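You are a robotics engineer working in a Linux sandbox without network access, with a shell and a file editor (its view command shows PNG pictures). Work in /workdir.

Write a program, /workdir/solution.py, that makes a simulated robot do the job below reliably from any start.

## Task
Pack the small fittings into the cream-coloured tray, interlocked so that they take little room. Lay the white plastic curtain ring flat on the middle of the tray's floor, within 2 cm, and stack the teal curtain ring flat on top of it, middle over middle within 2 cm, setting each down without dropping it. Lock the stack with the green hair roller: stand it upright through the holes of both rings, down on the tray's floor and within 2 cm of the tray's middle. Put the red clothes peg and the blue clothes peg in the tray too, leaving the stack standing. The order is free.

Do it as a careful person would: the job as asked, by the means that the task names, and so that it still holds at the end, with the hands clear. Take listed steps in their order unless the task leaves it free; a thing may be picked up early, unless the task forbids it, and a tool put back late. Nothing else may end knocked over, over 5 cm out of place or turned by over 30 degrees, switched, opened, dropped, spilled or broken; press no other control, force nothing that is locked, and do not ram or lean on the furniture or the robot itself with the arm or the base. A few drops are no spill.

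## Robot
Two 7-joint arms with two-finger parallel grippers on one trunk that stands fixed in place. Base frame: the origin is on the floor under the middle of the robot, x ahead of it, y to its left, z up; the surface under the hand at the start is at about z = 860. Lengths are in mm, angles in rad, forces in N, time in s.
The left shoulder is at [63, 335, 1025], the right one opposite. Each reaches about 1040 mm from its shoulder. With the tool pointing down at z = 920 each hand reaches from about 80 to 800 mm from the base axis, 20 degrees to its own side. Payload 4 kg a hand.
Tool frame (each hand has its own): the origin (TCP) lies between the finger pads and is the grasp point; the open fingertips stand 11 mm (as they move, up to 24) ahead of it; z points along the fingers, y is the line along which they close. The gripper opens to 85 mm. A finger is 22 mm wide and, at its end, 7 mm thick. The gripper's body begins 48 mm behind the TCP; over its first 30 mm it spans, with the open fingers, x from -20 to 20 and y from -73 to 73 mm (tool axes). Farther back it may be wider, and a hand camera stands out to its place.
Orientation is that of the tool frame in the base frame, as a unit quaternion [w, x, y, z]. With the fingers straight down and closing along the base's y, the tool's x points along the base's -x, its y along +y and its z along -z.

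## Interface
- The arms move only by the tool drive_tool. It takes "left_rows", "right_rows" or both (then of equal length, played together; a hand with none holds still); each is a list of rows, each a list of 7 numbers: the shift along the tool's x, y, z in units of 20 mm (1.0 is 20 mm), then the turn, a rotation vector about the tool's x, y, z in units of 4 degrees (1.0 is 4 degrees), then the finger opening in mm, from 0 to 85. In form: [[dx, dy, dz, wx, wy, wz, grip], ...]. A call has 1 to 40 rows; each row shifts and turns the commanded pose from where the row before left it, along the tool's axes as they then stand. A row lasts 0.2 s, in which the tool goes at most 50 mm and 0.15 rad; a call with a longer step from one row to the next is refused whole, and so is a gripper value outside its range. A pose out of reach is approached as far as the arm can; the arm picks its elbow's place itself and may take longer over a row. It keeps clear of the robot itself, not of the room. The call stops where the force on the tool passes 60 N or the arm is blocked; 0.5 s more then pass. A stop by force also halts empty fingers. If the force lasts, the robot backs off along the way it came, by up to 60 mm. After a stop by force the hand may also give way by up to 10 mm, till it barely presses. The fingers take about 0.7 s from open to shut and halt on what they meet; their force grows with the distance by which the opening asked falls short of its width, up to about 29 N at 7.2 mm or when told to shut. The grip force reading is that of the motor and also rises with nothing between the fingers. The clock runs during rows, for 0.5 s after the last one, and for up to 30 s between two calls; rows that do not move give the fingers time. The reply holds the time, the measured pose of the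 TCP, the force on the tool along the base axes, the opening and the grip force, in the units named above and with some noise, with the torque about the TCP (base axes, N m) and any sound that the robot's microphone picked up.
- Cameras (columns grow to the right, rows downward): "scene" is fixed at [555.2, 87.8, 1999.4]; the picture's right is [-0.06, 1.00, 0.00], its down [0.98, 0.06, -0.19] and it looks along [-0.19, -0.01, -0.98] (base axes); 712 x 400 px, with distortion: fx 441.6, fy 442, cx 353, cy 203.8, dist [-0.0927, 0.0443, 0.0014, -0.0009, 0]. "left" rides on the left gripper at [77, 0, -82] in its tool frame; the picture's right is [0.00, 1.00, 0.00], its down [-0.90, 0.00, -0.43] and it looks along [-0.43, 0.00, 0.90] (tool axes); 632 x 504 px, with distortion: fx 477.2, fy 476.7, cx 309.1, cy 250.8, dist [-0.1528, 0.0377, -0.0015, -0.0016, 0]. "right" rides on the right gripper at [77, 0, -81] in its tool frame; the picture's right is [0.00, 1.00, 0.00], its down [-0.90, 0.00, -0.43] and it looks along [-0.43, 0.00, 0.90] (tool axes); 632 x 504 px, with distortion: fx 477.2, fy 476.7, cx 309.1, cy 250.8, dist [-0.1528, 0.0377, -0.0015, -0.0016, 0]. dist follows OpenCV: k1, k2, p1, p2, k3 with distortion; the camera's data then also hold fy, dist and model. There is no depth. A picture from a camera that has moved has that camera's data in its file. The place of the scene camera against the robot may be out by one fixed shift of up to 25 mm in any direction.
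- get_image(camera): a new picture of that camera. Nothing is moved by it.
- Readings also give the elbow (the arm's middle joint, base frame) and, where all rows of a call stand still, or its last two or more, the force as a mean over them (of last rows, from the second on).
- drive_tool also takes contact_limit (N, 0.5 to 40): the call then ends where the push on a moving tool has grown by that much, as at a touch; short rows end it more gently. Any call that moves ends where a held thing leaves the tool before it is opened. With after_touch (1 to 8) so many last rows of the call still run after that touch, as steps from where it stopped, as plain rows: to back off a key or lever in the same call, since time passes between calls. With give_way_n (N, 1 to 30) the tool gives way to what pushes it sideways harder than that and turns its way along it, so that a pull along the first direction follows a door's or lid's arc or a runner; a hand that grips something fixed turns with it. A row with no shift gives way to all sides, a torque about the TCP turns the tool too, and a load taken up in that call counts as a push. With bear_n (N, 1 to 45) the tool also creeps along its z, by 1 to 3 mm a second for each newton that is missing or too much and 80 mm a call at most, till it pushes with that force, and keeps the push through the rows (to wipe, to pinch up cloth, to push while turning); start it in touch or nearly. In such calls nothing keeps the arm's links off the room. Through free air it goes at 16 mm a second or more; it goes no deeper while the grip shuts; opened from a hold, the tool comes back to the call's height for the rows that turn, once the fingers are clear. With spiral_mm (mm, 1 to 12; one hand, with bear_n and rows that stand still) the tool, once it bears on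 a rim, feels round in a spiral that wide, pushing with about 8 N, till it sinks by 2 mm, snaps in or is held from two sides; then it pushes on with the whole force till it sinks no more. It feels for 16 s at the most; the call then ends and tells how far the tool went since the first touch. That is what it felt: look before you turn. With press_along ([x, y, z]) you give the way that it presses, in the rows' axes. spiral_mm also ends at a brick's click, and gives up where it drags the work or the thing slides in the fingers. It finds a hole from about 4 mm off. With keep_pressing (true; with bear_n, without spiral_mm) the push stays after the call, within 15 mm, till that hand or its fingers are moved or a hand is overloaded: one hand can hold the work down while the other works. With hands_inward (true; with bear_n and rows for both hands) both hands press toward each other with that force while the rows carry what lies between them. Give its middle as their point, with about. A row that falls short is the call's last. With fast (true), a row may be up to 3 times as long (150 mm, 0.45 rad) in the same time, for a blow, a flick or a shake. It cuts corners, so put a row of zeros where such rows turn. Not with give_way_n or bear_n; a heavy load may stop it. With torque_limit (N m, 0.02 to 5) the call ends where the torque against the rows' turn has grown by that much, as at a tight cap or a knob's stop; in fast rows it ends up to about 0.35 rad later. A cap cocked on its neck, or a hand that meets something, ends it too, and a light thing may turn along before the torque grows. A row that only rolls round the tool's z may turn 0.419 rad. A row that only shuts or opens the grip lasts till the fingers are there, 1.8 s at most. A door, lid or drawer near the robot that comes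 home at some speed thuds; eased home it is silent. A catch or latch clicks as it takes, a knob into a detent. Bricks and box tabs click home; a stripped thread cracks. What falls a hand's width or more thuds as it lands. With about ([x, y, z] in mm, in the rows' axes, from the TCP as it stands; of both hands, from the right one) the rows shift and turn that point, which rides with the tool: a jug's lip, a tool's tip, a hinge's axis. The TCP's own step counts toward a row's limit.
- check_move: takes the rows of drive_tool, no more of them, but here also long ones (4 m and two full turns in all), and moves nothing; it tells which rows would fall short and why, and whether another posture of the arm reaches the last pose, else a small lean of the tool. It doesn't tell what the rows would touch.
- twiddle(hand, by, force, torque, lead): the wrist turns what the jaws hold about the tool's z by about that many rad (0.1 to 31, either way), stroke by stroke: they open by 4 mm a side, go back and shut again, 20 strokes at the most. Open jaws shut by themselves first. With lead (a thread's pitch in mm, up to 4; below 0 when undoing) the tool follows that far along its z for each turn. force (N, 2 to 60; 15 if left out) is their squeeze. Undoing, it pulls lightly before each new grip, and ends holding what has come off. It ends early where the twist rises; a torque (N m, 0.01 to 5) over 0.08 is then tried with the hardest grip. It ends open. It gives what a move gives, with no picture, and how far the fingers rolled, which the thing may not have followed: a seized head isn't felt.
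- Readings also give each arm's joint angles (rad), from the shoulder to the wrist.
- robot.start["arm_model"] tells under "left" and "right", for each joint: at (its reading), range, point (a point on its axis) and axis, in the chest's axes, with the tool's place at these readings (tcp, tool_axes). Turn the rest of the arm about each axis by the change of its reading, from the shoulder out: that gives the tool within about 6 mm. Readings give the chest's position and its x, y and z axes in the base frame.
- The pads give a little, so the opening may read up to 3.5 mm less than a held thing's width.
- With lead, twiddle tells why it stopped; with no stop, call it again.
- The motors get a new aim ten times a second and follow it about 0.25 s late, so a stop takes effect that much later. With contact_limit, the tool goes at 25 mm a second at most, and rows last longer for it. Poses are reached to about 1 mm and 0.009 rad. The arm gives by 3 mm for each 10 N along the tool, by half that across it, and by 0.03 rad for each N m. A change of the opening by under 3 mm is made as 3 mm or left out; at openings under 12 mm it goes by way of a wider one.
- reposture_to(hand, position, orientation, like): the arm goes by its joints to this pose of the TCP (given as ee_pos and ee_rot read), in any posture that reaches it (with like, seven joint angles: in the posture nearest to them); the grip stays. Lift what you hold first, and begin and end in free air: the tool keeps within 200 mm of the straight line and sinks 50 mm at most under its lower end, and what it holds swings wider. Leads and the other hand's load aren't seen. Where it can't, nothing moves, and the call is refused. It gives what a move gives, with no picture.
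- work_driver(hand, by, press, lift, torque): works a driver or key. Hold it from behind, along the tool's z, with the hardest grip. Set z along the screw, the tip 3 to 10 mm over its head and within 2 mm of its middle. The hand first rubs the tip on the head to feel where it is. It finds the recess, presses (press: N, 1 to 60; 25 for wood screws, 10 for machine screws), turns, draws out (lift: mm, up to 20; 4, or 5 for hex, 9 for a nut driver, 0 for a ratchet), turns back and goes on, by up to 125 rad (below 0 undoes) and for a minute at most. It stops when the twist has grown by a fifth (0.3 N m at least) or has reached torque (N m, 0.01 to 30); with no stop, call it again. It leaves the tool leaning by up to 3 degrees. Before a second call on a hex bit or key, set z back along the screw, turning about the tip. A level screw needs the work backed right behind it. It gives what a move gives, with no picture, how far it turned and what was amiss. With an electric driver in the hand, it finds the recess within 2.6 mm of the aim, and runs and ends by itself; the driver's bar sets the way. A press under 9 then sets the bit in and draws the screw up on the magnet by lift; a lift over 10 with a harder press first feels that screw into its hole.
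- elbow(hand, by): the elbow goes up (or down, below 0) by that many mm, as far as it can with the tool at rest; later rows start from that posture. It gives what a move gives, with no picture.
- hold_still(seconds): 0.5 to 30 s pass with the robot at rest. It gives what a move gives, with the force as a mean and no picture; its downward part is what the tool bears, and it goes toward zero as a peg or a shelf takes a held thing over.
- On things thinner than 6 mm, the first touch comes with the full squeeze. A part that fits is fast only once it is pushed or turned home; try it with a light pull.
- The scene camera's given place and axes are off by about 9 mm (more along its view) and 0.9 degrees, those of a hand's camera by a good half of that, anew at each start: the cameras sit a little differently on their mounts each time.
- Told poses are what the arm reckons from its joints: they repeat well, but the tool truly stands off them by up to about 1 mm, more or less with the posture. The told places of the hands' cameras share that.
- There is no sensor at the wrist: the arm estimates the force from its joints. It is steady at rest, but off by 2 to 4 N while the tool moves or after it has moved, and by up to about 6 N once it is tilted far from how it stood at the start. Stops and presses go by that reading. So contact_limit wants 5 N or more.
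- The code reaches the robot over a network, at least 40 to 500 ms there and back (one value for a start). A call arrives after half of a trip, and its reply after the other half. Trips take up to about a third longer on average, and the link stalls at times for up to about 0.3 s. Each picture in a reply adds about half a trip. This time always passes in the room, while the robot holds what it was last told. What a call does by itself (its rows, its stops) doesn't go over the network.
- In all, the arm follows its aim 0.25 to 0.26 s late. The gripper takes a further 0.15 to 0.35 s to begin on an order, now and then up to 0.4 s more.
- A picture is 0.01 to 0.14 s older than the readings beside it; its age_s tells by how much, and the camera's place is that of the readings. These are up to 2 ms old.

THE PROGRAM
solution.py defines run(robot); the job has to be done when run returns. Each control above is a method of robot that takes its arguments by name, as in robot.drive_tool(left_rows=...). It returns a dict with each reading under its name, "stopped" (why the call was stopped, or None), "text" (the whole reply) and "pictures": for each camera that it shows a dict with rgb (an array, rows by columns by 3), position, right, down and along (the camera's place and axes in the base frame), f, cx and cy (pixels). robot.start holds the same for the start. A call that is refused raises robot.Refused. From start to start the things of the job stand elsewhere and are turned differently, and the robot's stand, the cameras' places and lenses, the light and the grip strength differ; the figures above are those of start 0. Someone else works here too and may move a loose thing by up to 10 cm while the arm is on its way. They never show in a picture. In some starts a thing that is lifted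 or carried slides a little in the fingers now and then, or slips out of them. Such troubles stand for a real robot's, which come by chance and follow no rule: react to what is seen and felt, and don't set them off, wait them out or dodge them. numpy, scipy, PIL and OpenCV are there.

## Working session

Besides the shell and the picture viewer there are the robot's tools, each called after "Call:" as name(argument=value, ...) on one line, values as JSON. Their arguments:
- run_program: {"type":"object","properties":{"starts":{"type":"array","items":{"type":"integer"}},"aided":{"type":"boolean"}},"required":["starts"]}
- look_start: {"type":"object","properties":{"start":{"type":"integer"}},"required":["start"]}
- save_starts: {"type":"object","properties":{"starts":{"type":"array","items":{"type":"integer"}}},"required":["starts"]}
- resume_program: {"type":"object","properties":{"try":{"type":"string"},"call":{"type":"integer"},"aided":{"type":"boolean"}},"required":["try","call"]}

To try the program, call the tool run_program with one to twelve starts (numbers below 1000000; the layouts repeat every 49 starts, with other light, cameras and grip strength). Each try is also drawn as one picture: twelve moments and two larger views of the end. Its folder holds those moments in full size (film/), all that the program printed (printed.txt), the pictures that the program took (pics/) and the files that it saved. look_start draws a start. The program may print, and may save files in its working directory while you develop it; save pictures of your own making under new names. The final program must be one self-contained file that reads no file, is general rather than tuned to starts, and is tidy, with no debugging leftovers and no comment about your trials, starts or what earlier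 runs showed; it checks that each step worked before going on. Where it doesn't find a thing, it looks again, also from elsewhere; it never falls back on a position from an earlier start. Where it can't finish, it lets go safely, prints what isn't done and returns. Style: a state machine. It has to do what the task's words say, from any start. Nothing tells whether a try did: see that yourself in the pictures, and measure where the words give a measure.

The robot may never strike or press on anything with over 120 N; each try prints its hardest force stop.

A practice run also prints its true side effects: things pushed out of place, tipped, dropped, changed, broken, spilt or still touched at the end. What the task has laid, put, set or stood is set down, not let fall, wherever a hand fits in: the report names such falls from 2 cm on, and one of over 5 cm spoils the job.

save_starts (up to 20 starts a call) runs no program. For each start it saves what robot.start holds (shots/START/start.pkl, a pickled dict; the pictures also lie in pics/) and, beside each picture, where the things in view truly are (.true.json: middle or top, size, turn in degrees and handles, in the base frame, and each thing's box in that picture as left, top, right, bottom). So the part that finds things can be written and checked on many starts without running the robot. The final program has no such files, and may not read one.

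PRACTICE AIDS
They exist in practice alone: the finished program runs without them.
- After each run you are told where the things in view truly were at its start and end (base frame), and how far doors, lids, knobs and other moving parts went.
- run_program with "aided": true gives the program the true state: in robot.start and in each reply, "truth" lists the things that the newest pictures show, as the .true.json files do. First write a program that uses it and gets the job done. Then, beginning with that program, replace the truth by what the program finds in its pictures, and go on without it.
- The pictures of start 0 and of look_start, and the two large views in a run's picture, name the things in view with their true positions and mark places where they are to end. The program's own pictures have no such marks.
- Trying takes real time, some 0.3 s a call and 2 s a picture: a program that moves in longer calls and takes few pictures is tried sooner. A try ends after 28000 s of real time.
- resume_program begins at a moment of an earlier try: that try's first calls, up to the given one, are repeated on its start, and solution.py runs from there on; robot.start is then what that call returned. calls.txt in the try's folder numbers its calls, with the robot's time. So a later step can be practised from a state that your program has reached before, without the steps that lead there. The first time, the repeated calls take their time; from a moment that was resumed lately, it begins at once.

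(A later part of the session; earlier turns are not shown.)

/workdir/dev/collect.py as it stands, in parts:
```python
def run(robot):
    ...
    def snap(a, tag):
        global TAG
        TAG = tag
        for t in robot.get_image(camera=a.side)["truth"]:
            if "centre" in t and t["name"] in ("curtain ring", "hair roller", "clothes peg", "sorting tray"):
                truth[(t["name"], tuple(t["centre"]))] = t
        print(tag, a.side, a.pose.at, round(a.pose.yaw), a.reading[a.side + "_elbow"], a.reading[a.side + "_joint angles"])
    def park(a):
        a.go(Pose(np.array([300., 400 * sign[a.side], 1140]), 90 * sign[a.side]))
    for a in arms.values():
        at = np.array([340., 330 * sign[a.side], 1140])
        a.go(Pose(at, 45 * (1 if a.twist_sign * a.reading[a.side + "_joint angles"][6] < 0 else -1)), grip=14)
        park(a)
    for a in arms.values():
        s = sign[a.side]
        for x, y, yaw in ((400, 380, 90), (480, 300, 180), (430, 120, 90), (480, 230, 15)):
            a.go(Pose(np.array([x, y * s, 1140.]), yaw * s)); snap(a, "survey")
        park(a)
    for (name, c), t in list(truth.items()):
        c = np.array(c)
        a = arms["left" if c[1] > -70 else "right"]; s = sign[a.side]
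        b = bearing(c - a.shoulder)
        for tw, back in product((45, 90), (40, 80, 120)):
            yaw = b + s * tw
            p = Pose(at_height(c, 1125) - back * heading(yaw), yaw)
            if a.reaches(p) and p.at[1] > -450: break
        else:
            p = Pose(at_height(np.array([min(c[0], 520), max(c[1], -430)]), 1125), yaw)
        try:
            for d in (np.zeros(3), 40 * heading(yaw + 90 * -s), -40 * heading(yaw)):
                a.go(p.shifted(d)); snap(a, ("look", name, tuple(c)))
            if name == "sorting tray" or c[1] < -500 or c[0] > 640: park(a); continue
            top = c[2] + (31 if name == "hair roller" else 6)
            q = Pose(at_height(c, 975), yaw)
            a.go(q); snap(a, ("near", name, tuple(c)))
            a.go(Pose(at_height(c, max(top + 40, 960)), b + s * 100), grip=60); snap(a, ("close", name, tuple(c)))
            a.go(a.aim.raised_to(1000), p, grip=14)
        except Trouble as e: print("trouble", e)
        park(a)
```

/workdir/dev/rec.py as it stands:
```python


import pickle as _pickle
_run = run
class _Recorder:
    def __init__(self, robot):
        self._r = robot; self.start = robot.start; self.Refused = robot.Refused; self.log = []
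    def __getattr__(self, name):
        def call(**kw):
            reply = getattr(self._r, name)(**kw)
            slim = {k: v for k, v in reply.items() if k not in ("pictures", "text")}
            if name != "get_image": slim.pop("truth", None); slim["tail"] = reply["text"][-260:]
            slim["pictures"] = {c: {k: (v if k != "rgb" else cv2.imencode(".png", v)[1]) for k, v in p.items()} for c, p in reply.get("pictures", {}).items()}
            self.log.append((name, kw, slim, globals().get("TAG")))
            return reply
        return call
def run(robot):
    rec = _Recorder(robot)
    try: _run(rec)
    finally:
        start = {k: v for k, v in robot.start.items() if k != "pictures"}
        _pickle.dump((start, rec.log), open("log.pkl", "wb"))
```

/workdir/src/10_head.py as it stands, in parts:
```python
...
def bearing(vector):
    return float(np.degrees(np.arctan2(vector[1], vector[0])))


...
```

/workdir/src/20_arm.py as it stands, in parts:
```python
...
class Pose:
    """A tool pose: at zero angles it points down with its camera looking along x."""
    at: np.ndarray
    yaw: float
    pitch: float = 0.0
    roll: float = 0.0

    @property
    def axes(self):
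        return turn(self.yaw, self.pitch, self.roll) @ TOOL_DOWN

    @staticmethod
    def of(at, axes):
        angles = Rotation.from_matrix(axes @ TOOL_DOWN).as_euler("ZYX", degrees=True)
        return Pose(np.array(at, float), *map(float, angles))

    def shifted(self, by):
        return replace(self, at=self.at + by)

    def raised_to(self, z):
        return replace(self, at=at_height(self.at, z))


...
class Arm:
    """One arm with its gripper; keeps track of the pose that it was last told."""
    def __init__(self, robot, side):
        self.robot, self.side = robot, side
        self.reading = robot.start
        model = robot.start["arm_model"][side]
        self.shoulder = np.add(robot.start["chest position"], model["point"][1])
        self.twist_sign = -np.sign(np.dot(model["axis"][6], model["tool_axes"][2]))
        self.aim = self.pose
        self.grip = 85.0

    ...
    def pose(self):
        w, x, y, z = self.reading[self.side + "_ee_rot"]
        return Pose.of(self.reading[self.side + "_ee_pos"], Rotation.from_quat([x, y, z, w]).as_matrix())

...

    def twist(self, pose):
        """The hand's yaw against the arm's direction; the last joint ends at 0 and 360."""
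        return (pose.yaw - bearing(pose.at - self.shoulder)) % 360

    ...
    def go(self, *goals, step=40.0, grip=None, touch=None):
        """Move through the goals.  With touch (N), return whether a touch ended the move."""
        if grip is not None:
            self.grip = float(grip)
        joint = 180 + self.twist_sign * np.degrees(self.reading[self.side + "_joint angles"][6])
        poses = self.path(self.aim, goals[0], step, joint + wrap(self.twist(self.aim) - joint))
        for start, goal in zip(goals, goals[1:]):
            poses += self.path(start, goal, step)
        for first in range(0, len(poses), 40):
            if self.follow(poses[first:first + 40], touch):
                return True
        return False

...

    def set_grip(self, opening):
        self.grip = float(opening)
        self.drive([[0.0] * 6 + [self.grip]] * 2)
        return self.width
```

Call:
run_program(starts=[6,12], aided=true)

```text
start 6: the program ran to its end; ended at 100 s after 74 calls; force stops 0; side effects: none; picture: runs/008_start6/film.png
truly, at the start (base frame, mm): curtain ring middle [318.0, -445.0, 866.0], turned 72.0 degrees; sorting tray top [447.0, -45.0, 864.0], turned -144.0 degrees; curtain ring middle [672.0, 77.0, 866.0], turned -146.0 degrees; hair roller middle [280.0, 237.0, 891.0], turned 100.0 degrees; clothes peg middle [333.0, -575.0, 866.0], turned 45.0 degrees; sorting tray middle [447.0, -45.0, 882.0], turned -144.0 degrees; clothes peg middle [402.0, -374.0, 866.0], turned 156.0 degrees; peg jaw middle [396.0, -381.0, 866.0], turned to -0.0 degrees (shut 0.0, open 18.0); peg jaw middle [329.0, -568.0, 866.0], turned to -0.0 degrees (shut 0.0, open 18.0); bath sponge middle [580.0, -250.0, 876.0]; rechargeable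 battery middle [630.0, -75.0, 885.0], turned -90.0 degrees; rechargeable battery middle [650.0, -43.0, 885.0], turned -90.0 degrees; rechargeable battery middle [630.0, -139.0, 885.0], turned -90.0 degrees; rechargeable battery middle [650.0, -107.0, 885.0], turned -90.0 degrees; electric toothbrush middle [700.0, -130.0, 971.0], turned -90.0 degrees
truly, at the end (base frame, mm): curtain ring middle [318.0, -445.0, 866.0], turned 72.0 degrees; sorting tray top [447.0, -45.0, 864.0], turned -144.0 degrees; curtain ring middle [672.0, 77.0, 866.0], turned -146.0 degrees; hair roller middle [280.0, 237.0, 891.0], turned 100.0 degrees; clothes peg middle [333.0, -575.0, 866.0], turned 45.0 degrees; sorting tray middle [447.0, -45.0, 882.0], turned -144.0 degrees; clothes peg middle [402.0, -374.0, 866.0], turned 156.0 degrees; peg jaw middle [396.0, -381.0, 866.0], turned to -0.0 degrees (shut 0.0, open 18.0); peg jaw middle [329.0, -568.0, 866.0], turned to -0.0 degrees (shut 0.0, open 18.0); teal gel nail stand middle [580.0, 450.0, 873.0], turned -90.0 degrees; nail polish bottle middle [610.0, 350.0, 896.0], turned -70.0 degrees; bath sponge middle [580.0, -250.0, 876.0]; wax tin middle [620.0, 250.0, 895.0], turned -90.0 degrees
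truly, parts that move: peg jaw turns from 0 (shut) to 18 (open) degrees: -0 at the start, -0 to -0 on the way, -0 at the end; peg jaw turns from 0 (shut) to 18 (open) degrees: -0 at the start, -0 to -0 on the way, -0 at the end; wax warmer dial turns from 0 (shut) to 240 (open) degrees: 0 at the start, 0 to 0 on the way, 0 at the end; peg jaw turns from 0 (shut) to 18 (open) degrees: -0 at the start, -0 to -0 on the way, -0 at the end; water flosser switch turns from 0 (shut) to 20 (open) degrees: -0 at the start, -0 to -0 on the way, -0 at the end
, -0.009, 1.85, 0.002, 1.593, 2.086]
('near', 'hair roller', (np.float64(280.0), np.float64(237.0), np.float64(891.0))) left [279.7 238.1 974.2] 21 [35.0, 354.3, 1444.1] [0.602, -0.084, 0.199, 2.189, 0.016, 1.035, 2.363]
('close', 'hair roller', (np.float64(280.0), np.float64(237.0), np.float64(891.0))) left [279.9 237.5 961.4] 76 [42.1, 346.9, 1445.1] [0.531, -0.058, 0.131, 2.215, 0.009, 0.986, 1.412]
('look', 'clothes peg', (np.float64(333.0), np.float64(-575.0), np.float64(866.0))) right [ 333.5 -430.8 1124.6] -131 [32.9, -335.0, 1444.8] [-0.031, -0.068, 0.302, 1.669, 0.019, 1.534, 1.18]
('look', 'clothes peg', (np.float64(333.0), np.float64(-575.0), np.float64(866.0))) right [ 363.2 -456.3 1124.3] -131 [74.8, -337.0, 1444.9] [-0.065, 0.031, 0.349, 1.578, -0.009, 1.541, 1.265]
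('look', 'clothes peg', (np.float64(333.0), np.float64(-575.0), np.float64(866.0))) right [ 359.6 -399.2 1124.9] -131 [52.0, -335.8, 1445.1] [0.03, -0.023, 0.25, 1.628, 0.009, 1.538, 1.073]
('look', 'sorting tray', (np.float64(447.0), np.float64(-45.0), np.float64(882.0))) left [ 406.6  -45.8 1122.3] 0 [199.0, 184.0, 1394.0] [0.834, 0.497, 0.024, 0.953, -0.012, 1.698, 2.318]
('look', 'sorting tray', (np.float64(447.0), np.float64(-45.0), np.float64(882.0))) left [ 406.4  -84.5 1123.9] 0 [213.0, 154.0, 1374.9] [0.878, 0.586, 0.014, 0.799, -0.009, 1.761, 2.272]
('look', 'sorting tray', (np.float64(447.0), np.float64(-45.0), np.float64(882.0))) left [ 366.1  -45.6 1123.9] 0 [167.8, 199.0, 1410.2] [0.915, 0.415, 0.047, 1.082, -0.014, 1.642, 2.267]
('look', 'clothes peg', (np.float64(402.0), np.float64(-374.0), np.float64(866.0))) right [ 378.  -342.6 1124.8] -52 [64.2, -334.9, 1445.9] [0.188, 0.005, 0.236, 1.602, -0.003, 1.538, 2.29]
('look', 'clothes peg', (np.float64(402.0), np.float64(-374.0), np.float64(866.0))) right [ 408.8 -317.8 1125.1] -52 [95.0, -327.9, 1444.1] [0.218, 0.08, 0.208, 1.522, -0.017, 1.543, 2.229]
('look', 'clothes peg', (np.float64(402.0), np.float64(-374.0), np.float64(866.0))) right [ 351.6 -311.7 1124.7] -51 [38.0, -341.1, 1445.3] [0.241, -0.061, 0.171, 1.665, 0.009, 1.534, 2.178]
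('near', 'clothes peg', (np.float64(402.0), np.float64(-374.0), np.float64(866.0))) right [ 401.3 -374.5  974.8] -52 [132.0, -329.0, 1438.9] [0.098, 0.168, 0.271, 1.925, -0.052, 1.056, 2.435]
('close', 'clothes peg', (np.float64(402.0), np.float64(-374.0), np.float64(866.0))) right [ 401.9 -373.7  959.3] -107 [143.0, -316.0, 1437.1] [0.243, 0.194, 0.44, 1.96, -0.094, 1.009, 1.524]

start 12: the program crashed; ended at 39 s after 22 calls; force stops 0; side effects: none; picture: runs/008_start12/film.png
truly, at the start (base frame, mm): curtain ring middle [359.0, -330.0, 866.0], turned -81.0 degrees; sorting tray top [305.0, 49.0, 864.0], turned -49.0 degrees; curtain ring middle [637.0, 167.0, 866.0], turned 5.0 degrees; hair roller middle [296.0, 245.0, 891.0], turned -37.0 degrees; clothes peg middle [338.0, -126.0, 866.0], turned 9.0 degrees; sorting tray middle [305.0, 49.0, 882.0], turned -49.0 degrees; clothes peg middle [273.0, -379.0, 866.0], turned 0.0 degrees; rechargeable battery middle [580.0, 77.0, 885.0], turned -90.0 degrees; rechargeable battery middle [600.0, 109.0, 885.0], turned -90.0 degrees; rechargeable battery middle [580.0, 13.0, 885.0], turned -90.0 degrees; rechargeable battery middle [600.0, 45.0, 885.0], turned -90.0 degrees; bath sponge middle [530.0, -200.0, 876.0]; peg jaw middle [338.0, -118.0, 866.0], turned to -0.0 degrees (shut 0.0, open 18.0); electric toothbrush middle [650.0, -80.0, 971.0], turned -90.0 degrees; wax tin middle [570.0, 300.0, 895.0], turned -90.0 degrees; peg jaw middle [275.0, -371.0, 866.0], turned to -0.0 degrees (shut 0.0, open 18.0)
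truly, at the end (base frame, mm): curtain ring middle [359.0, -330.0, 866.0], turned -81.0 degrees; sorting tray top [305.0, 49.0, 864.0], turned -49.0 degrees; curtain ring middle [637.0, 167.0, 866.0], turned 5.0 degrees; hair roller middle [296.0, 245.0, 891.0], turned -37.0 degrees; clothes peg middle [338.0, -126.0, 866.0], turned 9.0 degrees; sorting tray middle [305.0, 49.0, 882.0], turned -49.0 degrees; clothes peg middle [273.0, -379.0, 866.0], turned 0.0 degrees; peg jaw middle [275.0, -371.0, 866.0], turned to -0.0 degrees (shut 0.0, open 18.0); bath sponge middle [530.0, -200.0, 876.0]; peg jaw middle [338.0, -118.0, 866.0], turned to -0.0 degrees (shut 0.0, open 18.0); nail polish bottle middle [560.0, 400.0, 896.0], turned -70.0 degrees; teal gel nail stand middle [530.0, 500.0, 873.0], turned -90.0 degrees; wax tin middle [570.0, 300.0, 895.0], turned -90.0 degrees; glass cloth middle [602.0, -432.0, 863.0], its own corners [[484.0, -326.0, 863.0], [494.0, -543.0, 863.0], [713.0, -534.0, 863.0], [704.0, -317.0, 863.0]], 100% lying open; nail polish bottle middle [620.0, 420.0, 896.0], turned -90.0 degrees; red gel nail stand middle [580.0, 600.0, 873.0], turned -90.0 degrees
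truly, parts that move: peg jaw turns from 0 (shut) to 18 (open) degrees: -0 at the start, -0 to -0 on the way, -0 at the end; peg jaw turns from 0 (shut) to 18 (open) degrees: -0 at the start, -0 to -0 on the way, -0 at the end; wax warmer dial turns from 0 (shut) to 240 (open) degrees: 0 at the start, 0 to 0 on the way, 0 at the end; peg jaw turns from 0 (shut) to 18 (open) degrees: -0 at the start, -0 to -0 on the way, -0 at the end; water flosser switch turns from 0 (shut) to 20 (open) degrees: -0 at the start, -0 to -0 on the way, -0 at the end
survey left [ 399.9  380.4 1141. ] 90 [87.0, 339.9, 1445.0] [-0.182, 0.068, -0.037, 1.484, 0.005, 1.587, 1.723]
survey left [ 479.9  299.6 1140.2] 180 [169.0, 325.0, 1430.8] [0.096, 0.26, 0.04, 1.251, -0.014, 1.635, -0.058]
survey left [ 429.1  119.7 1140.5] 90 [174.2, 301.9, 1428.9] [0.291, 0.288, -0.325, 1.23, 0.091, 1.637, 0.974]
survey left [ 480.4  229.  1140.4] 15 [189.6, 348.1, 1425.0] [-0.093, 0.323, -0.49, 1.204, 0.148, 1.646, 2.512]
survey right [ 400.7 -379.6 1139.9] -90 [87.0, -393.0, 1439.8] [-1.044, 0.175, -1.077, 1.459, 0.155, 1.597, 1.55]
survey right [ 480.2 -299.9 1139.7] 180 [179.9, -388.0, 1424.1] [-0.396, 0.333, -0.707, 1.236, 0.216, 1.651, -0.265]
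survey right [ 429.3 -119.6 1140. ] -90 [233.7, -363.9, 1406.0] [-0.141, 0.449, -1.117, 1.222, 0.407, 1.696, 0.695]
survey right [ 479.8 -230.  1140.2] -15 [271.8, -451.9, 1367.1] [-0.476, 0.635, -1.489, 1.194, 0.656, 1.822, 2.082]
Traceback (most recent call last):
  File "solution.py", line 261, in run
    try: _run(rec)
         ~~~~^^^^^
  File "solution.py", line 221, in run
    park(a)
    ~~~~^^^
  File "solution.py", line 212, in park
    a.go(Pose(np.array([300., 400 * sign[a.side], 1140]), 90 * sign[a.side]))
    ~~~~^^^^^^^^^^^^^^^^^^^^^^^^^^^^^^^^^^^^^^^^^^^^^^^^^^^^^^^^^^^^^^^^^^^^^
  File "solution.py", line 161, in go
    if self.follow(poses[first:first + 40], touch):
       ~~~~~~~~~~~^^^^^^^^^^^^^^^^^^^^^^^^^^^^^^^^
  File "solution.py", line 180, in follow
    raise Trouble(stopped or f"the {self.side} arm fell short of its aim")
<run_path>.Trouble: stopped in row 11 (right hand): the arm was blocked (forearm on something outside); the commanded pose is now the measured one
```

```bash
cd /workdir; python3 - <<'E'
import pickle
st,log=pickle.load(open('runs/008_start12/log.pkl','rb'))
print(st['right_joint angles'],st['right_elbow'],st['right_ee_pos'])
for n,kw,r,tag in log:
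    if n=='drive_tool' and 'right_rows' in kw: print(len(kw['right_rows']),r['t'],r['right_ee_pos'],r['right_elbow'],r['right_joint angles'],r['stopped'])
E
ls runs/008_start12/film; grep -a right runs/008_start6/printed.txt | cut -c1-200 | sed 's/np.float64//g' | head -5
```

```text
[-0.49, 0.326, -1.18, 1.407, 0.3, 1.606, 2.48] [169.0, -399.1, 1424.9] [413.5, -201.2, 1128.6]
8 7.0 [340.0, -329.9, 1139.5] [27.1, -287.1, 1441.9] [-1.068, -0.115, -0.909, 1.618, -0.093, 1.592, 2.512] None
8 9.1 [299.9, -399.8, 1139.5] [29.0, -241.0, 1435.0] [-1.314, -0.213, -0.766, 1.677, -0.148, 1.62, 2.122] None
3 26.0 [400.7, -379.6, 1139.9] [87.0, -393.0, 1439.8] [-1.044, 0.175, -1.077, 1.459, 0.155, 1.597, 1.55] None
13 29.2 [480.2, -299.9, 1139.7] [179.9, -388.0, 1424.1] [-0.396, 0.333, -0.707, 1.236, 0.216, 1.651, -0.265] None
14 32.7 [429.3, -119.6, 1140.0] [233.7, -363.9, 1406.0] [-0.141, 0.449, -1.117, 1.222, 0.407, 1.696, 0.695] None
12 35.7 [479.8, -230.0, 1140.2] [271.8, -451.9, 1367.1] [-0.476, 0.635, -1.489, 1.194, 0.656, 1.822, 2.082] None
12 39.2 [346.9, -352.8, 1139.3] [67.1, -490.9, 1413.9] [-1.443, 0.407, -1.897, 1.595, 0.386, 1.676, 1.534] stopped in row 11 (right hand): the arm was blocked (forearm on something outside); the commanded pose is now the measured one
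00_0s.png
01_7s.png
02_7s.png
03_14s.png
04_14s.png
05_22s.png
06_22s.png
07_29s.png
08_29s.png
09_36s.png
10_36s.png
11_39s.png
survey right [ 400.  -380.2 1140.1] -90 [89.9, -331.0, 1445.0] [0.176, 0.065, 0.353, 1.494, -0.019, 1.588, 1.747]
survey right [ 480.1 -300.  1140.3] -180 [166.9, -290.1, 1430.0] [0.407, 0.267, 0.483, 1.265, -0.126, 1.639, 0.054]
survey right [ 430.8 -119.4 1139.8] -90 [156.8, -272.9, 1429.9] [0.576, 0.269, 0.087, 1.243, -0.021, 1.632, 1.075]
survey right [ 480.3 -230.  1139.6] -15 [177.0, -308.9, 1429.1] [0.223, 0.286, -0.007, 1.22, -0.003, 1.637, 2.646]
('look', 'curtain ring', ((318.0), (-445.0), (866.0))) right [ 303.1 -408.2 1125.4] -68 [-1.0, -337.0, 1441.0] [0.019, -0.15, 0.274, 1.737, 0.042, 1.555, 2.208]
```

View /workdir/runs/008_start12/film.png

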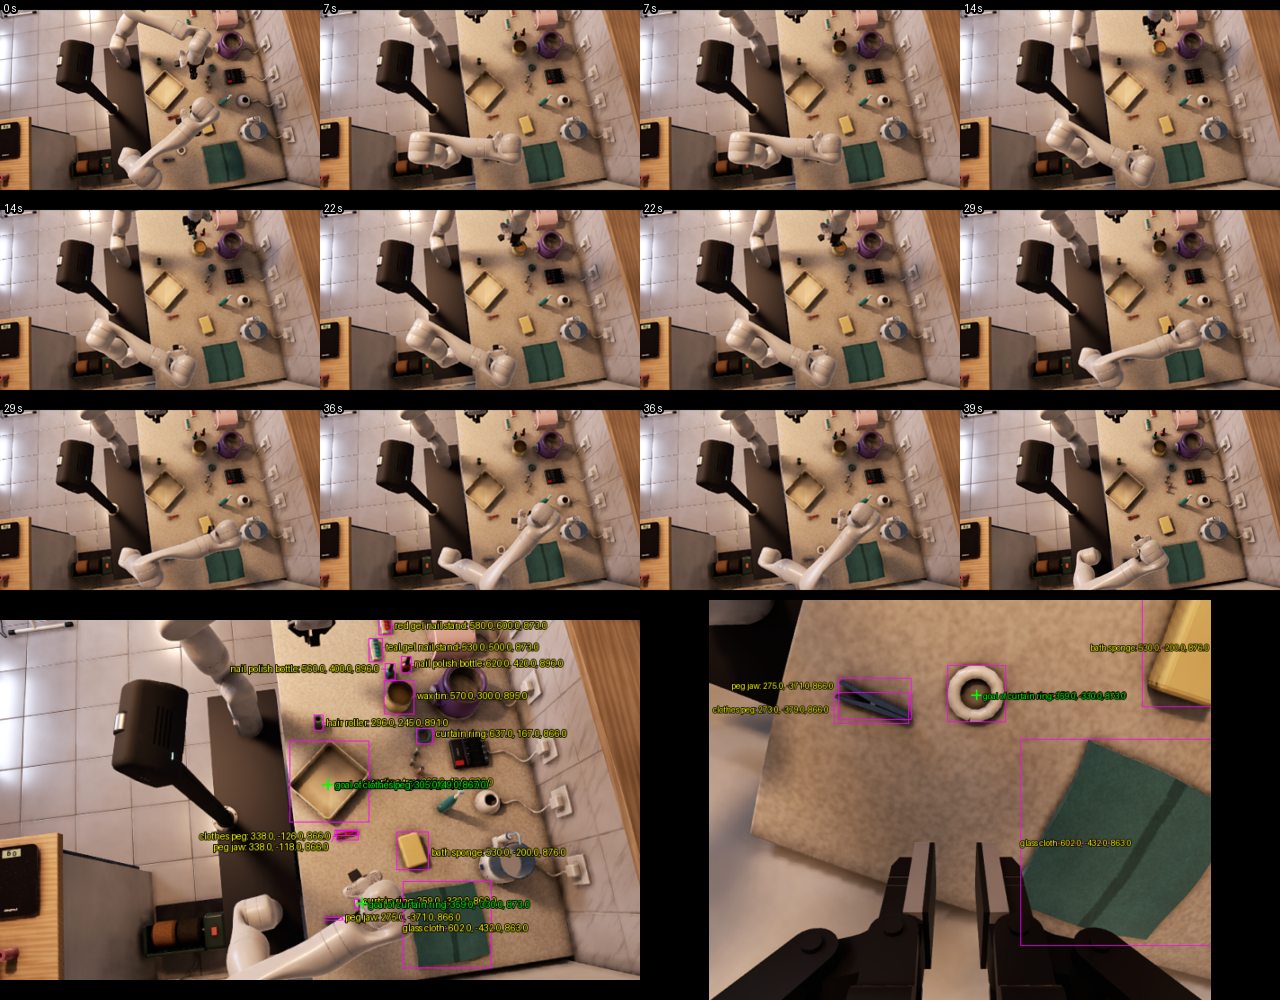

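```bash
cd /workdir
cat > dev/t.py <<'E'


def run(robot):
    a = Arm(robot, "right"); l = Arm(robot, "left")
    def show(tag): print(tag, a.reading["t"], a.pose.at - a.aim.at, a.reading["right_elbow"], a.reading["right_joint angles"], a.reading["stopped"], a.reading["text"].split("chest axes")[1][60:])
    l.go(Pose(np.array([300., 400, 1140]), 90))
    show("start")
    for k in range(2):
        a.reading = robot.elbow(hand="right", by=80); show("elbow")
    for x, y, yaw in ((300, -400, -90), (400, -380, -90), (480, -300, -180), (430, -120, -90), (480, -230, -15), (300, -400, -90), (400, -300, 60)):
        a.go(Pose(np.array([x, y, 1140.]), yaw)); show("go")
        if yaw in (-180, -15, 60):
            a.reading = robot.elbow(hand="right", by=80); show("elbow")
E
cat src/10_head.py src/20_arm.py dev/t.py > solution.py
```

```text
(no output)
```

Call:
run_program(starts=[12], aided=true)

```text
start 12: the program ran to its end; ended at 35 s after 13 calls; force stops 0; side effects: none; picture: runs/009_start12/film.png
truly, at the start (base frame, mm): curtain ring middle [359.0, -330.0, 866.0], turned -81.0 degrees; sorting tray top [305.0, 49.0, 864.0], turned -49.0 degrees; curtain ring middle [637.0, 167.0, 866.0], turned 5.0 degrees; hair roller middle [296.0, 245.0, 891.0], turned -37.0 degrees; clothes peg middle [338.0, -126.0, 866.0], turned 9.0 degrees; sorting tray middle [305.0, 49.0, 882.0], turned -49.0 degrees; clothes peg middle [273.0, -379.0, 866.0], turned 0.0 degrees; rechargeable battery middle [580.0, 77.0, 885.0], turned -90.0 degrees; rechargeable battery middle [600.0, 109.0, 885.0], turned -90.0 degrees; rechargeable battery middle [580.0, 13.0, 885.0], turned -90.0 degrees; rechargeable battery middle [600.0, 45.0, 885.0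], turned -90.0 degrees; bath sponge middle [530.0, -200.0, 876.0]; peg jaw middle [338.0, -118.0, 866.0], turned to -0.0 degrees (shut 0.0, open 18.0); electric toothbrush middle [650.0, -80.0, 971.0], turned -90.0 degrees; wax tin middle [570.0, 300.0, 895.0], turned -90.0 degrees; peg jaw middle [275.0, -371.0, 866.0], turned to -0.0 degrees (shut 0.0, open 18.0)
truly, at the end (base frame, mm): curtain ring middle [359.0, -330.0, 866.0], turned -81.0 degrees; sorting tray top [305.0, 49.0, 864.0], turned -49.0 degrees; curtain ring middle [637.0, 167.0, 866.0], turned 5.0 degrees; hair roller middle [296.0, 245.0, 891.0], turned -37.0 degrees; clothes peg middle [338.0, -126.0, 866.0], turned 9.0 degrees; sorting tray middle [305.0, 49.0, 882.0], turned -49.0 degrees; clothes peg middle [273.0, -379.0, 866.0], turned 0.0 degrees; peg jaw middle [275.0, -371.0, 866.0], turned to -0.0 degrees (shut 0.0, open 18.0); bath sponge middle [530.0, -200.0, 876.0]; peg jaw middle [338.0, -118.0, 866.0], turned to -0.0 degrees (shut 0.0, open 18.0); nail polish bottle middle [560.0, 400.0, 896.0], turned -70.0 degrees; glass cloth middle [602.0, -432.0, 863.0], its own corners [[484.0, -326.0, 863.0], [494.0, -543.0, 863.0], [713.0, -534.0, 863.0], [704.0, -317.0, 863.0]], 100% lying open; teal gel nail stand middle [530.0, 500.0, 873.0], turned -90.0 degrees; wax tin middle [570.0, 300.0, 895.0], turned -90.0 degrees; electric toothbrush middle [650.0, -80.0, 971.0], turned -90.0 degrees; nail polish bottle middle [620.0, 420.0, 896.0], turned -90.0 degrees
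truly, parts that move: peg jaw turns from 0 (shut) to 18 (open) degrees: -0 at the start, -0 to -0 on the way, -0 at the end; peg jaw turns from 0 (shut) to 18 (open) degrees: -0 at the start, -0 to -0 on the way, -0 at the end; water flosser switch turns from 0 (shut) to 20 (open) degrees: -0 at the start, -0 to -0 on the way, -0 at the end; peg jaw turns from 0 (shut) to 18 (open) degrees: -0 at the start, -0 to -0 on the way, -0 at the end
start 0.0 [0. 0. 0.] [169.0, -399.1, 1424.9] [-0.49, 0.326, -1.18, 1.407, 0.3, 1.606, 2.48] None 
elbow 6.3 [-0.1  0.1  0. ] [125.9, -329.1, 1440.1] [0.094, 0.162, -0.309, 1.424, 0.049, 1.562, 2.742] None 
elbow 7.2 [0.  0.  0.1] [126.0, -330.2, 1440.1] [0.093, 0.162, -0.311, 1.424, 0.049, 1.562, 2.742] None 
go 10.7 [-0.28  0.14  0.63] [-5.1, -318.0, 1440.0] [-0.267, -0.157, 0.021, 1.696, 0.0, 1.599, 1.861] None 
go 12.6 [-0.56 -0.49  0.56] [89.0, -340.9, 1444.0] [-0.195, 0.073, -0.047, 1.48, 0.003, 1.593, 1.719] None 
go 15.8 [-0.21  0.07 -0.28] [167.1, -325.9, 1432.0] [0.091, 0.258, 0.028, 1.257, -0.002, 1.628, -0.072] None 
elbow 16.6 [-0.51 -0.33 -0.18] [167.1, -325.9, 1432.0] [0.091, 0.257, 0.026, 1.258, -0.002, 1.628, -0.068] None 
go 20.7 [ 0.63 -0.49  0.  ] [175.1, -303.0, 1429.1] [0.281, 0.288, -0.337, 1.232, 0.096, 1.634, 0.972] None 
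go 23.7 [ 0.35 -0.63  0.28] [190.0, -349.9, 1424.0] [-0.103, 0.326, -0.504, 1.204, 0.155, 1.648, 2.515] None 
elbow 24.5 [ 0.75 -0.03 -0.52] [191.0, -348.9, 1424.0] [-0.101, 0.326, -0.504, 1.204, 0.155, 1.648, 2.513] None 
go 27.6 [-0.21 -0.35 -0.07] [-0.1, -304.1, 1441.0] [-0.494, -0.154, -0.159, 1.693, -0.028, 1.597, 1.908] None 
go 34.2 [ 0.35  0.35 -0.42] [90.9, -347.1, 1443.9] [-0.316, 0.091, -0.452, 1.477, 0.044, 1.59, -2.229] None 
elbow 35.0 [ 0.15  0.05 -0.12] [91.2, -345.9, 1444.0] [-0.318, 0.089, -0.452, 1.477, 0.044, 1.588, -2.225] None
```

```bash
cd /workdir; python3 - <<'E'
s=open('src/20_arm.py').read()
s=s.replace('''    def twist(self, pose):''','''    @property
    def joints(self):
        return np.array(self.reading[self.side + "_joint angles"])

    def twist(self, pose):''',1)
s=s.replace('''np.degrees(self.reading[self.side + "_joint angles"][6])''','''np.degrees(self.joints[6])''')
s=s.replace('''        self.aim = self.pose
        self.grip = 85.0''','''        self.swing_sign = np.sign(model["axis"][0][2])
        self.aim = self.pose
        self.grip = 85.0''')
s=s.replace('''    def set_grip(self, opening):''','''    def straighten(self):
        """Undo the elbow's sideways drift, which would bring it near the wall.  Needs free air."""
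        try:
            if abs(self.joints[2]) > 0.7:
                self.reading = self.robot.elbow(hand=self.side, by=80)
            if abs(self.joints[2]) > 0.3:
                like = self.joints
                like[0] = self.swing_sign * np.radians(bearing(self.aim.at - self.shoulder))
                like[[2, 4]] = 0.0
                like[6] = self.twist_sign * np.radians(self.twist(self.aim) - 180)
                self.reading = self.robot.reposture_to(
                    hand=self.side, position=self.aim.at.tolist(), like=like.tolist(),
                    orientation=Rotation.from_matrix(self.aim.axes).as_quat()[[3, 0, 1, 2]].tolist())
        except self.robot.Refused:
            return

    def set_grip(self, opening):''')
open('src/20_arm.py','w').write(s)
s=open('dev/collect.py').read()
s=s.replace('''        print(tag, a.side, a.pose.at, round(a.pose.yaw), a.reading[a.side + "_elbow"], a.reading[a.side + "_joint angles"])\n''','')
s=s.replace('''90 * sign[a.side]))
''','''90 * sign[a.side])); a.straighten()
''')
s=s.replace('''        a.go(Pose(at, 45 * (1 if a.twist_sign * a.reading[a.side + "_joint angles"][6] < 0 else -1)), grip=14)
''','''        a.go(Pose(a.aim.at + [0, 0, max(0, 1130 - a.aim.at[2])], a.aim.yaw), grip=14) if a.aim.at[2] > 1130 else None
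        if abs(a.joints[2]) > 0.7: a.reading = robot.elbow(hand=a.side, by=80)
        a.go(Pose(at, 45 * (1 if a.twist_sign * a.joints[6] < 0 else -1)), grip=14); a.straighten()
''')
s=s.replace('''yaw * s)); snap(a, "survey")''','''yaw * s)); a.straighten(); snap(a, "survey")''')
s=s.replace('''a.go(p.shifted(d)); snap''','''a.go(p.shifted(d)); a.straighten(); snap''')
open('dev/collect.py','w').write(s)
E
cat src/10_head.py src/20_arm.py dev/collect.py dev/rec.py > solution.py; python3 -c "import solution"
```

```text
(no output)
```

Call:
run_program(starts=[12,8,15,18,23,25], aided=true)

```text
start 12: the program ran to its end; ended at 120 s after 86 calls; force stops 0; side effects: none; picture: runs/010_start12/film.png
truly, at the start (base frame, mm): curtain ring middle [359.0, -330.0, 866.0], turned -81.0 degrees; sorting tray top [305.0, 49.0, 864.0], turned -49.0 degrees; curtain ring middle [637.0, 167.0, 866.0], turned 5.0 degrees; hair roller middle [296.0, 245.0, 891.0], turned -37.0 degrees; clothes peg middle [338.0, -126.0, 866.0], turned 9.0 degrees; sorting tray middle [305.0, 49.0, 882.0], turned -49.0 degrees; clothes peg middle [273.0, -379.0, 866.0], turned 0.0 degrees; rechargeable battery middle [580.0, 77.0, 885.0], turned -90.0 degrees; rechargeable battery middle [600.0, 109.0, 885.0], turned -90.0 degrees; rechargeable battery middle [580.0, 13.0, 885.0], turned -90.0 degrees; rechargeable battery middle [600.0, 45.0, 885.0], turned -90.0 degrees; bath sponge middle [530.0, -200.0, 876.0]; peg jaw middle [338.0, -118.0, 866.0], turned to -0.0 degrees (shut 0.0, open 18.0); electric toothbrush middle [650.0, -80.0, 971.0], turned -90.0 degrees; wax tin middle [570.0, 300.0, 895.0], turned -90.0 degrees; peg jaw middle [275.0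, -371.0, 866.0], turned to -0.0 degrees (shut 0.0, open 18.0)
truly, at the end (base frame, mm): curtain ring middle [359.0, -330.0, 866.0], turned -81.0 degrees; sorting tray top [305.0, 49.0, 864.0], turned -49.0 degrees; curtain ring middle [637.0, 167.0, 866.0], turned 5.0 degrees; hair roller middle [296.0, 245.0, 891.0], turned -37.0 degrees; clothes peg middle [338.0, -126.0, 866.0], turned 9.0 degrees; sorting tray middle [305.0, 49.0, 882.0], turned -49.0 degrees; clothes peg middle [273.0, -379.0, 866.0], turned 0.0 degrees; peg jaw middle [275.0, -371.0, 866.0], turned to -0.0 degrees (shut 0.0, open 18.0); nail polish bottle middle [560.0, 400.0, 896.0], turned -70.0 degrees; teal gel nail stand middle [530.0, 500.0, 873.0], turned -90.0 degrees; wax tin middle [570.0, 300.0, 895.0], turned -90.0 degrees; peg jaw middle [338.0, -118.0, 866.0], turned to -0.0 degrees (shut 0.0, open 18.0); bath sponge middle [530.0, -200.0, 876.0]; nail polish bottle middle [620.0, 420.0, 896.0], turned -90.0 degrees; glass cloth middle [602.0, -432.0, 863.0], its own corners [[484.0, -326.0, 863.0], [494.0, -543.0, 863.0], [713.0, -534.0, 863.0], [704.0, -317.0, 863.0]], 100% lying open; red gel nail stand middle [580.0, 600.0, 873.0], turned -90.0 degrees
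truly, parts that move: peg jaw turns from 0 (shut) to 18 (open) degrees: -0 at the start, -0 to -0 on the way, -0 at the end; peg jaw turns from 0 (shut) to 18 (open) degrees: -0 at the start, -0 to -0 on the way, -0 at the end; wax warmer dial turns from 0 (shut) to 240 (open) degrees: 0 at the start, 0 to 0 on the way, 0 at the end; peg jaw turns from 0 (shut) to 18 (open) degrees: -0 at the start, -0 to -0 on the way, -0 at the end; water flosser switch turns from 0 (shut) to 20 (open) degrees: -0 at the start, -0 to -0 on the way, -0 at the end
trouble a move was refused: row 1 steps farther than a row can; nothing moved

start 8: the program ran to its end; ended at 155 s after 99 calls; force stops 0; side effects: none; picture: runs/010_start8/film.png
truly, at the start (base frame, mm): curtain ring middle [418.0, -410.0, 866.0], turned 1.0 degrees; sorting tray top [368.0, -29.0, 864.0], turned 168.0 degrees; curtain ring middle [507.0, 441.0, 866.0], turned -159.0 degrees; hair roller middle [343.0, 389.0, 891.0], turned -114.0 degrees; clothes peg middle [607.0, -176.0, 866.0], turned -177.0 degrees; sorting tray middle [368.0, -29.0, 882.0], turned 168.0 degrees; clothes peg middle [353.0, -311.0, 866.0], turned 83.0 degrees; peg jaw middle [345.0, -307.0, 866.0], turned to -0.0 degrees (shut 0.0, open 18.0); peg jaw middle [605.0, -184.0, 866.0], turned to -0.0 degrees (shut 0.0, open 18.0); bath sponge middle [630.0, -250.0, 876.0]; electric toothbrush middle [750.0, -130.0, 971.0], turned -90.0 degrees; rechargeable battery middle [680.0, -19.0, 885.0], turned -90.0 degrees; wax tin middle [670.0, 250.0, 895.0], turned -90.0 degrees
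truly, at the end (base frame, mm): curtain ring middle [418.0, -410.0, 866.0], turned 1.0 degrees; sorting tray top [368.0, -29.0, 864.0], turned 168.0 degrees; curtain ring middle [507.0, 441.0, 866.0], turned -159.0 degrees; hair roller middle [343.0, 389.0, 891.0], turned -114.0 degrees; clothes peg middle [607.0, -176.0, 866.0], turned -177.0 degrees; sorting tray middle [368.0, -29.0, 882.0], turned 168.0 degrees; clothes peg middle [353.0, -311.0, 866.0], turned 83.0 degrees; peg jaw middle [345.0, -307.0, 866.0], turned to -0.0 degrees (shut 0.0, open 18.0); teal gel nail stand middle [630.0, 450.0, 873.0], turned -90.0 degrees; nail polish bottle middle [660.0, 350.0, 896.0], turned -70.0 degrees; bath sponge middle [630.0, -250.0, 876.0]
truly, parts that move: peg jaw turns from 0 (shut) to 18 (open) degrees: -0 at the start, -0 to -0 on the way, -0 at the end; peg jaw turns from 0 (shut) to 18 (open) degrees: -0 at the start, -0 to -0 on the way, -0 at the end; peg jaw turns from 0 (shut) to 18 (open) degrees: -0 at the start, -0 to -0 on the way, -0 at the end; wax warmer dial turns from 0 (shut) to 240 (open) degrees: 0 at the start, 0 to 0 on the way, 0 at the end; water flosser switch turns from 0 (shut) to 20 (open) degrees: -0 at the start, -0 to -0 on the way, -0 at the end; nail lamp start button slides from 0 (shut) to 3 (open) mm: -0 at the start, -0 to -0 on the way, -0 at the end; battery charger switch turns from 0 (shut) to 20 (open) degrees: 0 at the start, 0 to 0 on the way, 0 at the end; charger contact spring slides from 0 (shut) to 5 (open) mm: -0 at the start, -0 to -0 on the way, -0 at the end

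start 15: the program ran to its end; ended at 156 s after 100 calls; force stops 0; side effects: none; picture: runs/010_start15/film.png
truly, at the start (base frame, mm): curtain ring middle [353.0, -381.0, 866.0], turned 89.0 degrees; sorting tray top [364.0, -108.0, 864.0], turned 143.0 degrees; curtain ring middle [306.0, 426.0, 866.0], turned -169.0 degrees; hair roller middle [493.0, 382.0, 891.0], turned -37.0 degrees; clothes peg middle [357.0, -291.0, 866.0], turned -18.0 degrees; sorting tray middle [364.0, -108.0, 882.0], turned 143.0 degrees; clothes peg middle [518.0, -125.0, 866.0], turned -92.0 degrees; peg jaw middle [361.0, -284.0, 866.0], turned to -0.0 degrees (shut 0.0, open 18.0); peg jaw middle [526.0, -127.0, 866.0], turned to -0.0 degrees (shut 0.0, open 18.0); bath sponge middle [580.0, -300.0, 876.0]; wax tin middle [620.0, 200.0, 895.0], turned -90.0 degrees; rechargeable battery middle [587.0, 38.0, 885.0], turned -90.0 degrees; rechargeable battery middle [607.0, 70.0, 885.0], turned -90.0 degrees; rechargeable battery middle [587.0, -26.0, 885.0], turned -90.0 degrees; electric toothbrush middle [700.0, -180.0, 971.0], turned -90.0 degrees; rechargeable battery middle [607.0, 6.0, 885.0], turned -90.0 degrees
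truly, at the end (base frame, mm): curtain ring middle [353.0, -381.0, 866.0], turned 89.0 degrees; sorting tray top [364.0, -108.0, 864.0], turned 143.0 degrees; curtain ring middle [306.0, 426.0, 866.0], turned -169.0 degrees; hair roller middle [493.0, 382.0, 891.0], turned -37.0 degrees; clothes peg middle [357.0, -291.0, 866.0], turned -18.0 degrees; sorting tray middle [364.0, -108.0, 882.0], turned 143.0 degrees; clothes peg middle [518.0, -125.0, 866.0], turned -92.0 degrees; peg jaw middle [361.0, -284.0, 866.0], turned to -0.0 degrees (shut 0.0, open 18.0); teal gel nail stand middle [580.0, 400.0, 873.0], turned -90.0 degrees; bath sponge middle [580.0, -300.0, 876.0]; nail polish bottle middle [610.0, 300.0, 896.0], turned -70.0 degrees; red gel nail stand middle [630.0, 500.0, 873.0], turned -90.0 degrees; peg jaw middle [526.0, -127.0, 866.0], turned to -0.0 degrees (shut 0.0, open 18.0)
truly, parts that move: peg jaw turns from 0 (shut) to 18 (open) degrees: -0 at the start, -0 to -0 on the way, -0 at the end; peg jaw turns from 0 (shut) to 18 (open) degrees: -0 at the start, -0 to -0 on the way, -0 at the end; peg jaw turns from 0 (shut) to 18 (open) degrees: -0 at the start, -0 to -0 on the way, -0 at the end; wax warmer dial turns from 0 (shut) to 240 (open) degrees: 0 at the start, 0 to 0 on the way, 0 at the end; water flosser switch turns from 0 (shut) to 20 (open) degrees: -0 at the start, -0 to -0 on the way, -0 at the end; nail lamp start button slides from 0 (shut) to 3 (open) mm: -0 at the start, -0 to -0 on the way, -0 at the end; battery charger switch turns from 0 (shut) to 20 (open) degrees: 0 at the start, 0 to 0 on the way, 0 at the end

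start 18: the program ran to its end; ended at 137 s after 97 calls; force stops 0; side effects: none; picture: runs/010_start18/film.png
truly, at the start (base frame, mm): curtain ring middle [222.0, -343.0, 866.0], turned -149.0 degrees; sorting tray top [264.0, -110.0, 864.0], turned 96.0 degrees; curtain ring middle [430.0, 312.0, 866.0], turned -50.0 degrees; hair roller middle [262.0, 319.0, 891.0], turned -14.0 degrees; clothes peg middle [360.0, -416.0, 866.0], turned 88.0 degrees; sorting tray middle [264.0, -110.0, 882.0], turned 96.0 degrees; clothes peg middle [440.0, -284.0, 866.0], turned 160.0 degrees; peg jaw middle [352.0, -414.0, 866.0], turned to -0.0 degrees (shut 0.0, open 18.0); peg jaw middle [436.0, -291.0, 866.0], turned to -0.0 degrees (shut 0.0, open 18.0); wax tin middle [570.0, 250.0, 895.0], turned -90.0 degrees; rechargeable battery middle [600.0, -70.0, 885.0], turned -90.0 degrees; rechargeable battery middle [580.0, -102.0, 885.0], turned -90.0 degrees; bath sponge middle [530.0, -250.0, 876.0]; rechargeable battery middle [600.0, -134.0, 885.0], turned -90.0 degrees; electric toothbrush middle [650.0, -130.0, 971.0], turned -90.0 degrees; rechargeable battery middle [580.0, -166.0, 885.0], turned -90.0 degrees
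truly, at the end (base frame, mm): curtain ring middle [222.0, -343.0, 866.0], turned -149.0 degrees; sorting tray top [264.0, -110.0, 864.0], turned 96.0 degrees; curtain ring middle [430.0, 312.0, 866.0], turned -50.0 degrees; hair roller middle [262.0, 319.0, 891.0], turned -14.0 degrees; clothes peg middle [360.0, -416.0, 866.0], turned 88.0 degrees; sorting tray middle [264.0, -110.0, 882.0], turned 96.0 degrees; clothes peg middle [440.0, -284.0, 866.0], turned 160.0 degrees; peg jaw middle [352.0, -414.0, 866.0], turned to -0.0 degrees (shut 0.0, open 18.0); peg jaw middle [436.0, -291.0, 866.0], turned to -0.0 degrees (shut 0.0, open 18.0); teal gel nail stand middle [530.0, 450.0, 873.0], turned -90.0 degrees; nail polish bottle middle [560.0, 350.0, 896.0], turned -70.0 degrees; bath sponge middle [530.0, -250.0, 876.0]; wax tin middle [570.0, 250.0, 895.0], turned -90.0 degrees; nail polish bottle middle [620.0, 370.0, 896.0], turned -90.0 degrees; glass cloth middle [602.0, -482.0, 863.0], its own corners [[484.0, -376.0, 863.0], [494.0, -593.0, 863.0], [713.0, -584.0, 863.0], [704.0, -367.0, 863.0]], 100% lying open; red gel nail stand middle [580.0, 550.0, 873.0], turned -90.0 degrees
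truly, parts that move: peg jaw turns from 0 (shut) to 18 (open) degrees: -0 at the start, -0 to -0 on the way, -0 at the end; peg jaw turns from 0 (shut) to 18 (open) degrees: -0 at the start, -0 to -0 on the way, -0 at the end; wax warmer dial turns from 0 (shut) to 240 (open) degrees: 0 at the start, 0 to 0 on the way, 0 at the end; peg jaw turns from 0 (shut) to 18 (open) degrees: -0 at the start, -0 to -0 on the way, -0 at the end

start 23: the program ran to its end; ended at 132 s after 82 calls; force stops 0; side effects: none; picture: runs/010_start23/film.png
truly, at the start (base frame, mm): curtain ring middle [316.0, -418.0, 866.0], turned 97.0 degrees; sorting tray top [432.0, -177.0, 864.0], turned 3.0 degrees; curtain ring middle [578.0, 65.0, 866.0], turned -154.0 degrees; hair roller middle [526.0, 193.0, 891.0], turned 78.0 degrees; clothes peg middle [473.0, -494.0, 866.0], turned 160.0 degrees; sorting tray middle [432.0, -177.0, 882.0], turned 3.0 degrees; clothes peg middle [385.0, -552.0, 866.0], turned -162.0 degrees; peg jaw middle [385.0, -560.0, 866.0], turned to -0.0 degrees (shut 0.0, open 18.0); peg jaw middle [469.0, -501.0, 866.0], turned to -0.0 degrees (shut 0.0, open 18.0); glass cloth middle [702.0, -482.0, 863.0], its own corners [[584.0, -376.0, 863.0], [594.0, -593.0, 863.0], [813.0, -584.0, 863.0], [804.0, -367.0, 863.0]], 100% lying open; bath sponge middle [630.0, -250.0, 876.0]
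truly, at the end (base frame, mm): curtain ring middle [316.0, -418.0, 866.0], turned 97.0 degrees; sorting tray top [432.0, -177.0, 864.0], turned 3.0 degrees; curtain ring middle [578.0, 65.0, 866.0], turned -154.0 degrees; hair roller middle [526.0, 193.0, 891.0], turned 78.0 degrees; clothes peg middle [473.0, -494.0, 866.0], turned 160.0 degrees; sorting tray middle [432.0, -177.0, 882.0], turned 3.0 degrees; clothes peg middle [385.0, -552.0, 866.0], turned -162.0 degrees; peg jaw middle [385.0, -560.0, 866.0], turned to -0.0 degrees (shut 0.0, open 18.0); peg jaw middle [469.0, -501.0, 866.0], turned to -0.0 degrees (shut 0.0, open 18.0); teal gel nail stand middle [630.0, 450.0, 873.0], turned -90.0 degrees; nail polish bottle middle [660.0, 350.0, 896.0], turned -70.0 degrees; bath sponge middle [630.0, -250.0, 876.0]
truly, parts that move: peg jaw turns from 0 (shut) to 18 (open) degrees: -0 at the start, -0 to -0 on the way, -0 at the end; peg jaw turns from 0 (shut) to 18 (open) degrees: -0 at the start, -0 to -0 on the way, -0 at the end; wax warmer dial turns from 0 (shut) to 240 (open) degrees: 0 at the start, 0 to 0 on the way, 0 at the end; peg jaw turns from 0 (shut) to 18 (open) degrees: -0 at the start, -0 to -0 on the way, -0 at the end
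trouble a move was refused: row 1 steps farther than a row can; nothing moved

start 25: the program crashed; ended at 12 s after 5 calls; force stops 0; side effects: none; picture: runs/010_start25/film.png
truly, at the start (base frame, mm): curtain ring middle [704.0, -294.0, 866.0], turned -15.0 degrees; sorting tray top [373.0, 50.0, 864.0], turned -5.0 degrees; curtain ring middle [461.0, 325.0, 866.0], turned 144.0 degrees; hair roller middle [516.0, 159.0, 891.0], turned 79.0 degrees; clothes peg middle [361.0, -518.0, 866.0], turned 148.0 degrees; sorting tray middle [373.0, 50.0, 882.0], turned -5.0 degrees; clothes peg middle [544.0, -337.0, 866.0], turned 174.0 degrees; wax tin middle [670.0, 250.0, 895.0], turned -90.0 degrees; peg jaw middle [542.0, -345.0, 866.0], turned to -0.0 degrees (shut 0.0, open 18.0); nail polish bottle middle [660.0, 350.0, 896.0], turned -70.0 degrees; rechargeable battery middle [700.0, -66.0, 885.0], turned -90.0 degrees; peg jaw middle [355.0, -524.0, 866.0], turned to -0.0 degrees (shut 0.0, open 18.0); rechargeable battery middle [680.0, -98.0, 885.0], turned -90.0 degrees; bath sponge middle [630.0, -250.0, 876.0]; wax warmer dial middle [773.0, 240.0, 903.0], turned to 0.0 degrees (shut 0.0, open 240.0); rechargeable battery middle [700.0, -130.0, 885.0], turned -90.0 degrees
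truly, at the end (base frame, mm): curtain ring middle [704.0, -294.0, 866.0], turned -15.0 degrees; sorting tray top [373.0, 50.0, 864.0], turned -5.0 degrees; curtain ring middle [461.0, 325.0, 866.0], turned 144.0 degrees; hair roller middle [516.0, 159.0, 891.0], turned 79.0 degrees; clothes peg middle [361.0, -518.0, 866.0], turned 148.0 degrees; sorting tray middle [373.0, 50.0, 882.0], turned -5.0 degrees; clothes peg middle [544.0, -337.0, 866.0], turned 174.0 degrees; peg jaw middle [542.0, -345.0, 866.0], turned to -0.0 degrees (shut 0.0, open 18.0); peg jaw middle [355.0, -524.0, 866.0], turned to -0.0 degrees (shut 0.0, open 18.0); bath sponge middle [630.0, -250.0, 876.0]; teal gel nail stand middle [630.0, 450.0, 873.0], turned -90.0 degrees; rechargeable battery middle [680.0, -162.0, 885.0], turned -90.0 degrees; nail polish bottle middle [660.0, 350.0, 896.0], turned -70.0 degrees
truly, parts that move: peg jaw turns from 0 (shut) to 18 (open) degrees: -0 at the start, -0 to -0 on the way, -0 at the end; peg jaw turns from 0 (shut) to 18 (open) degrees: -0 at the start, -0 to -0 on the way, -0 at the end; wax warmer dial turns from 0 (shut) to 240 (open) degrees: 0 at the start, 0 to 0 on the way, 0 at the end
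Traceback (most recent call last):
  File "solution.py", line 283, in run
    try: _run(rec)
         ~~~~^^^^^
  File "solution.py", line 237, in run
    a.go(Pose(at, 45 * (1 if a.twist_sign * a.joints[6] < 0 else -1)), grip=14); a.straighten()
    ~~~~^^^^^^^^^^^^^^^^^^^^^^^^^^^^^^^^^^^^^^^^^^^^^^^^^^^^^^^^^^^^^^^^^^^^^^^
  File "solution.py", line 166, in go
    if self.follow(poses[first:first + 40], touch):
       ~~~~~~~~~~~^^^^^^^^^^^^^^^^^^^^^^^^^^^^^^^^
  File "solution.py", line 185, in follow
    raise Trouble(stopped or f"the {self.side} arm fell short of its aim")
<run_path>.Trouble: stopped in row 3 (right hand): the arm was blocked (forearm on something outside); the commanded pose is now the measured one
```

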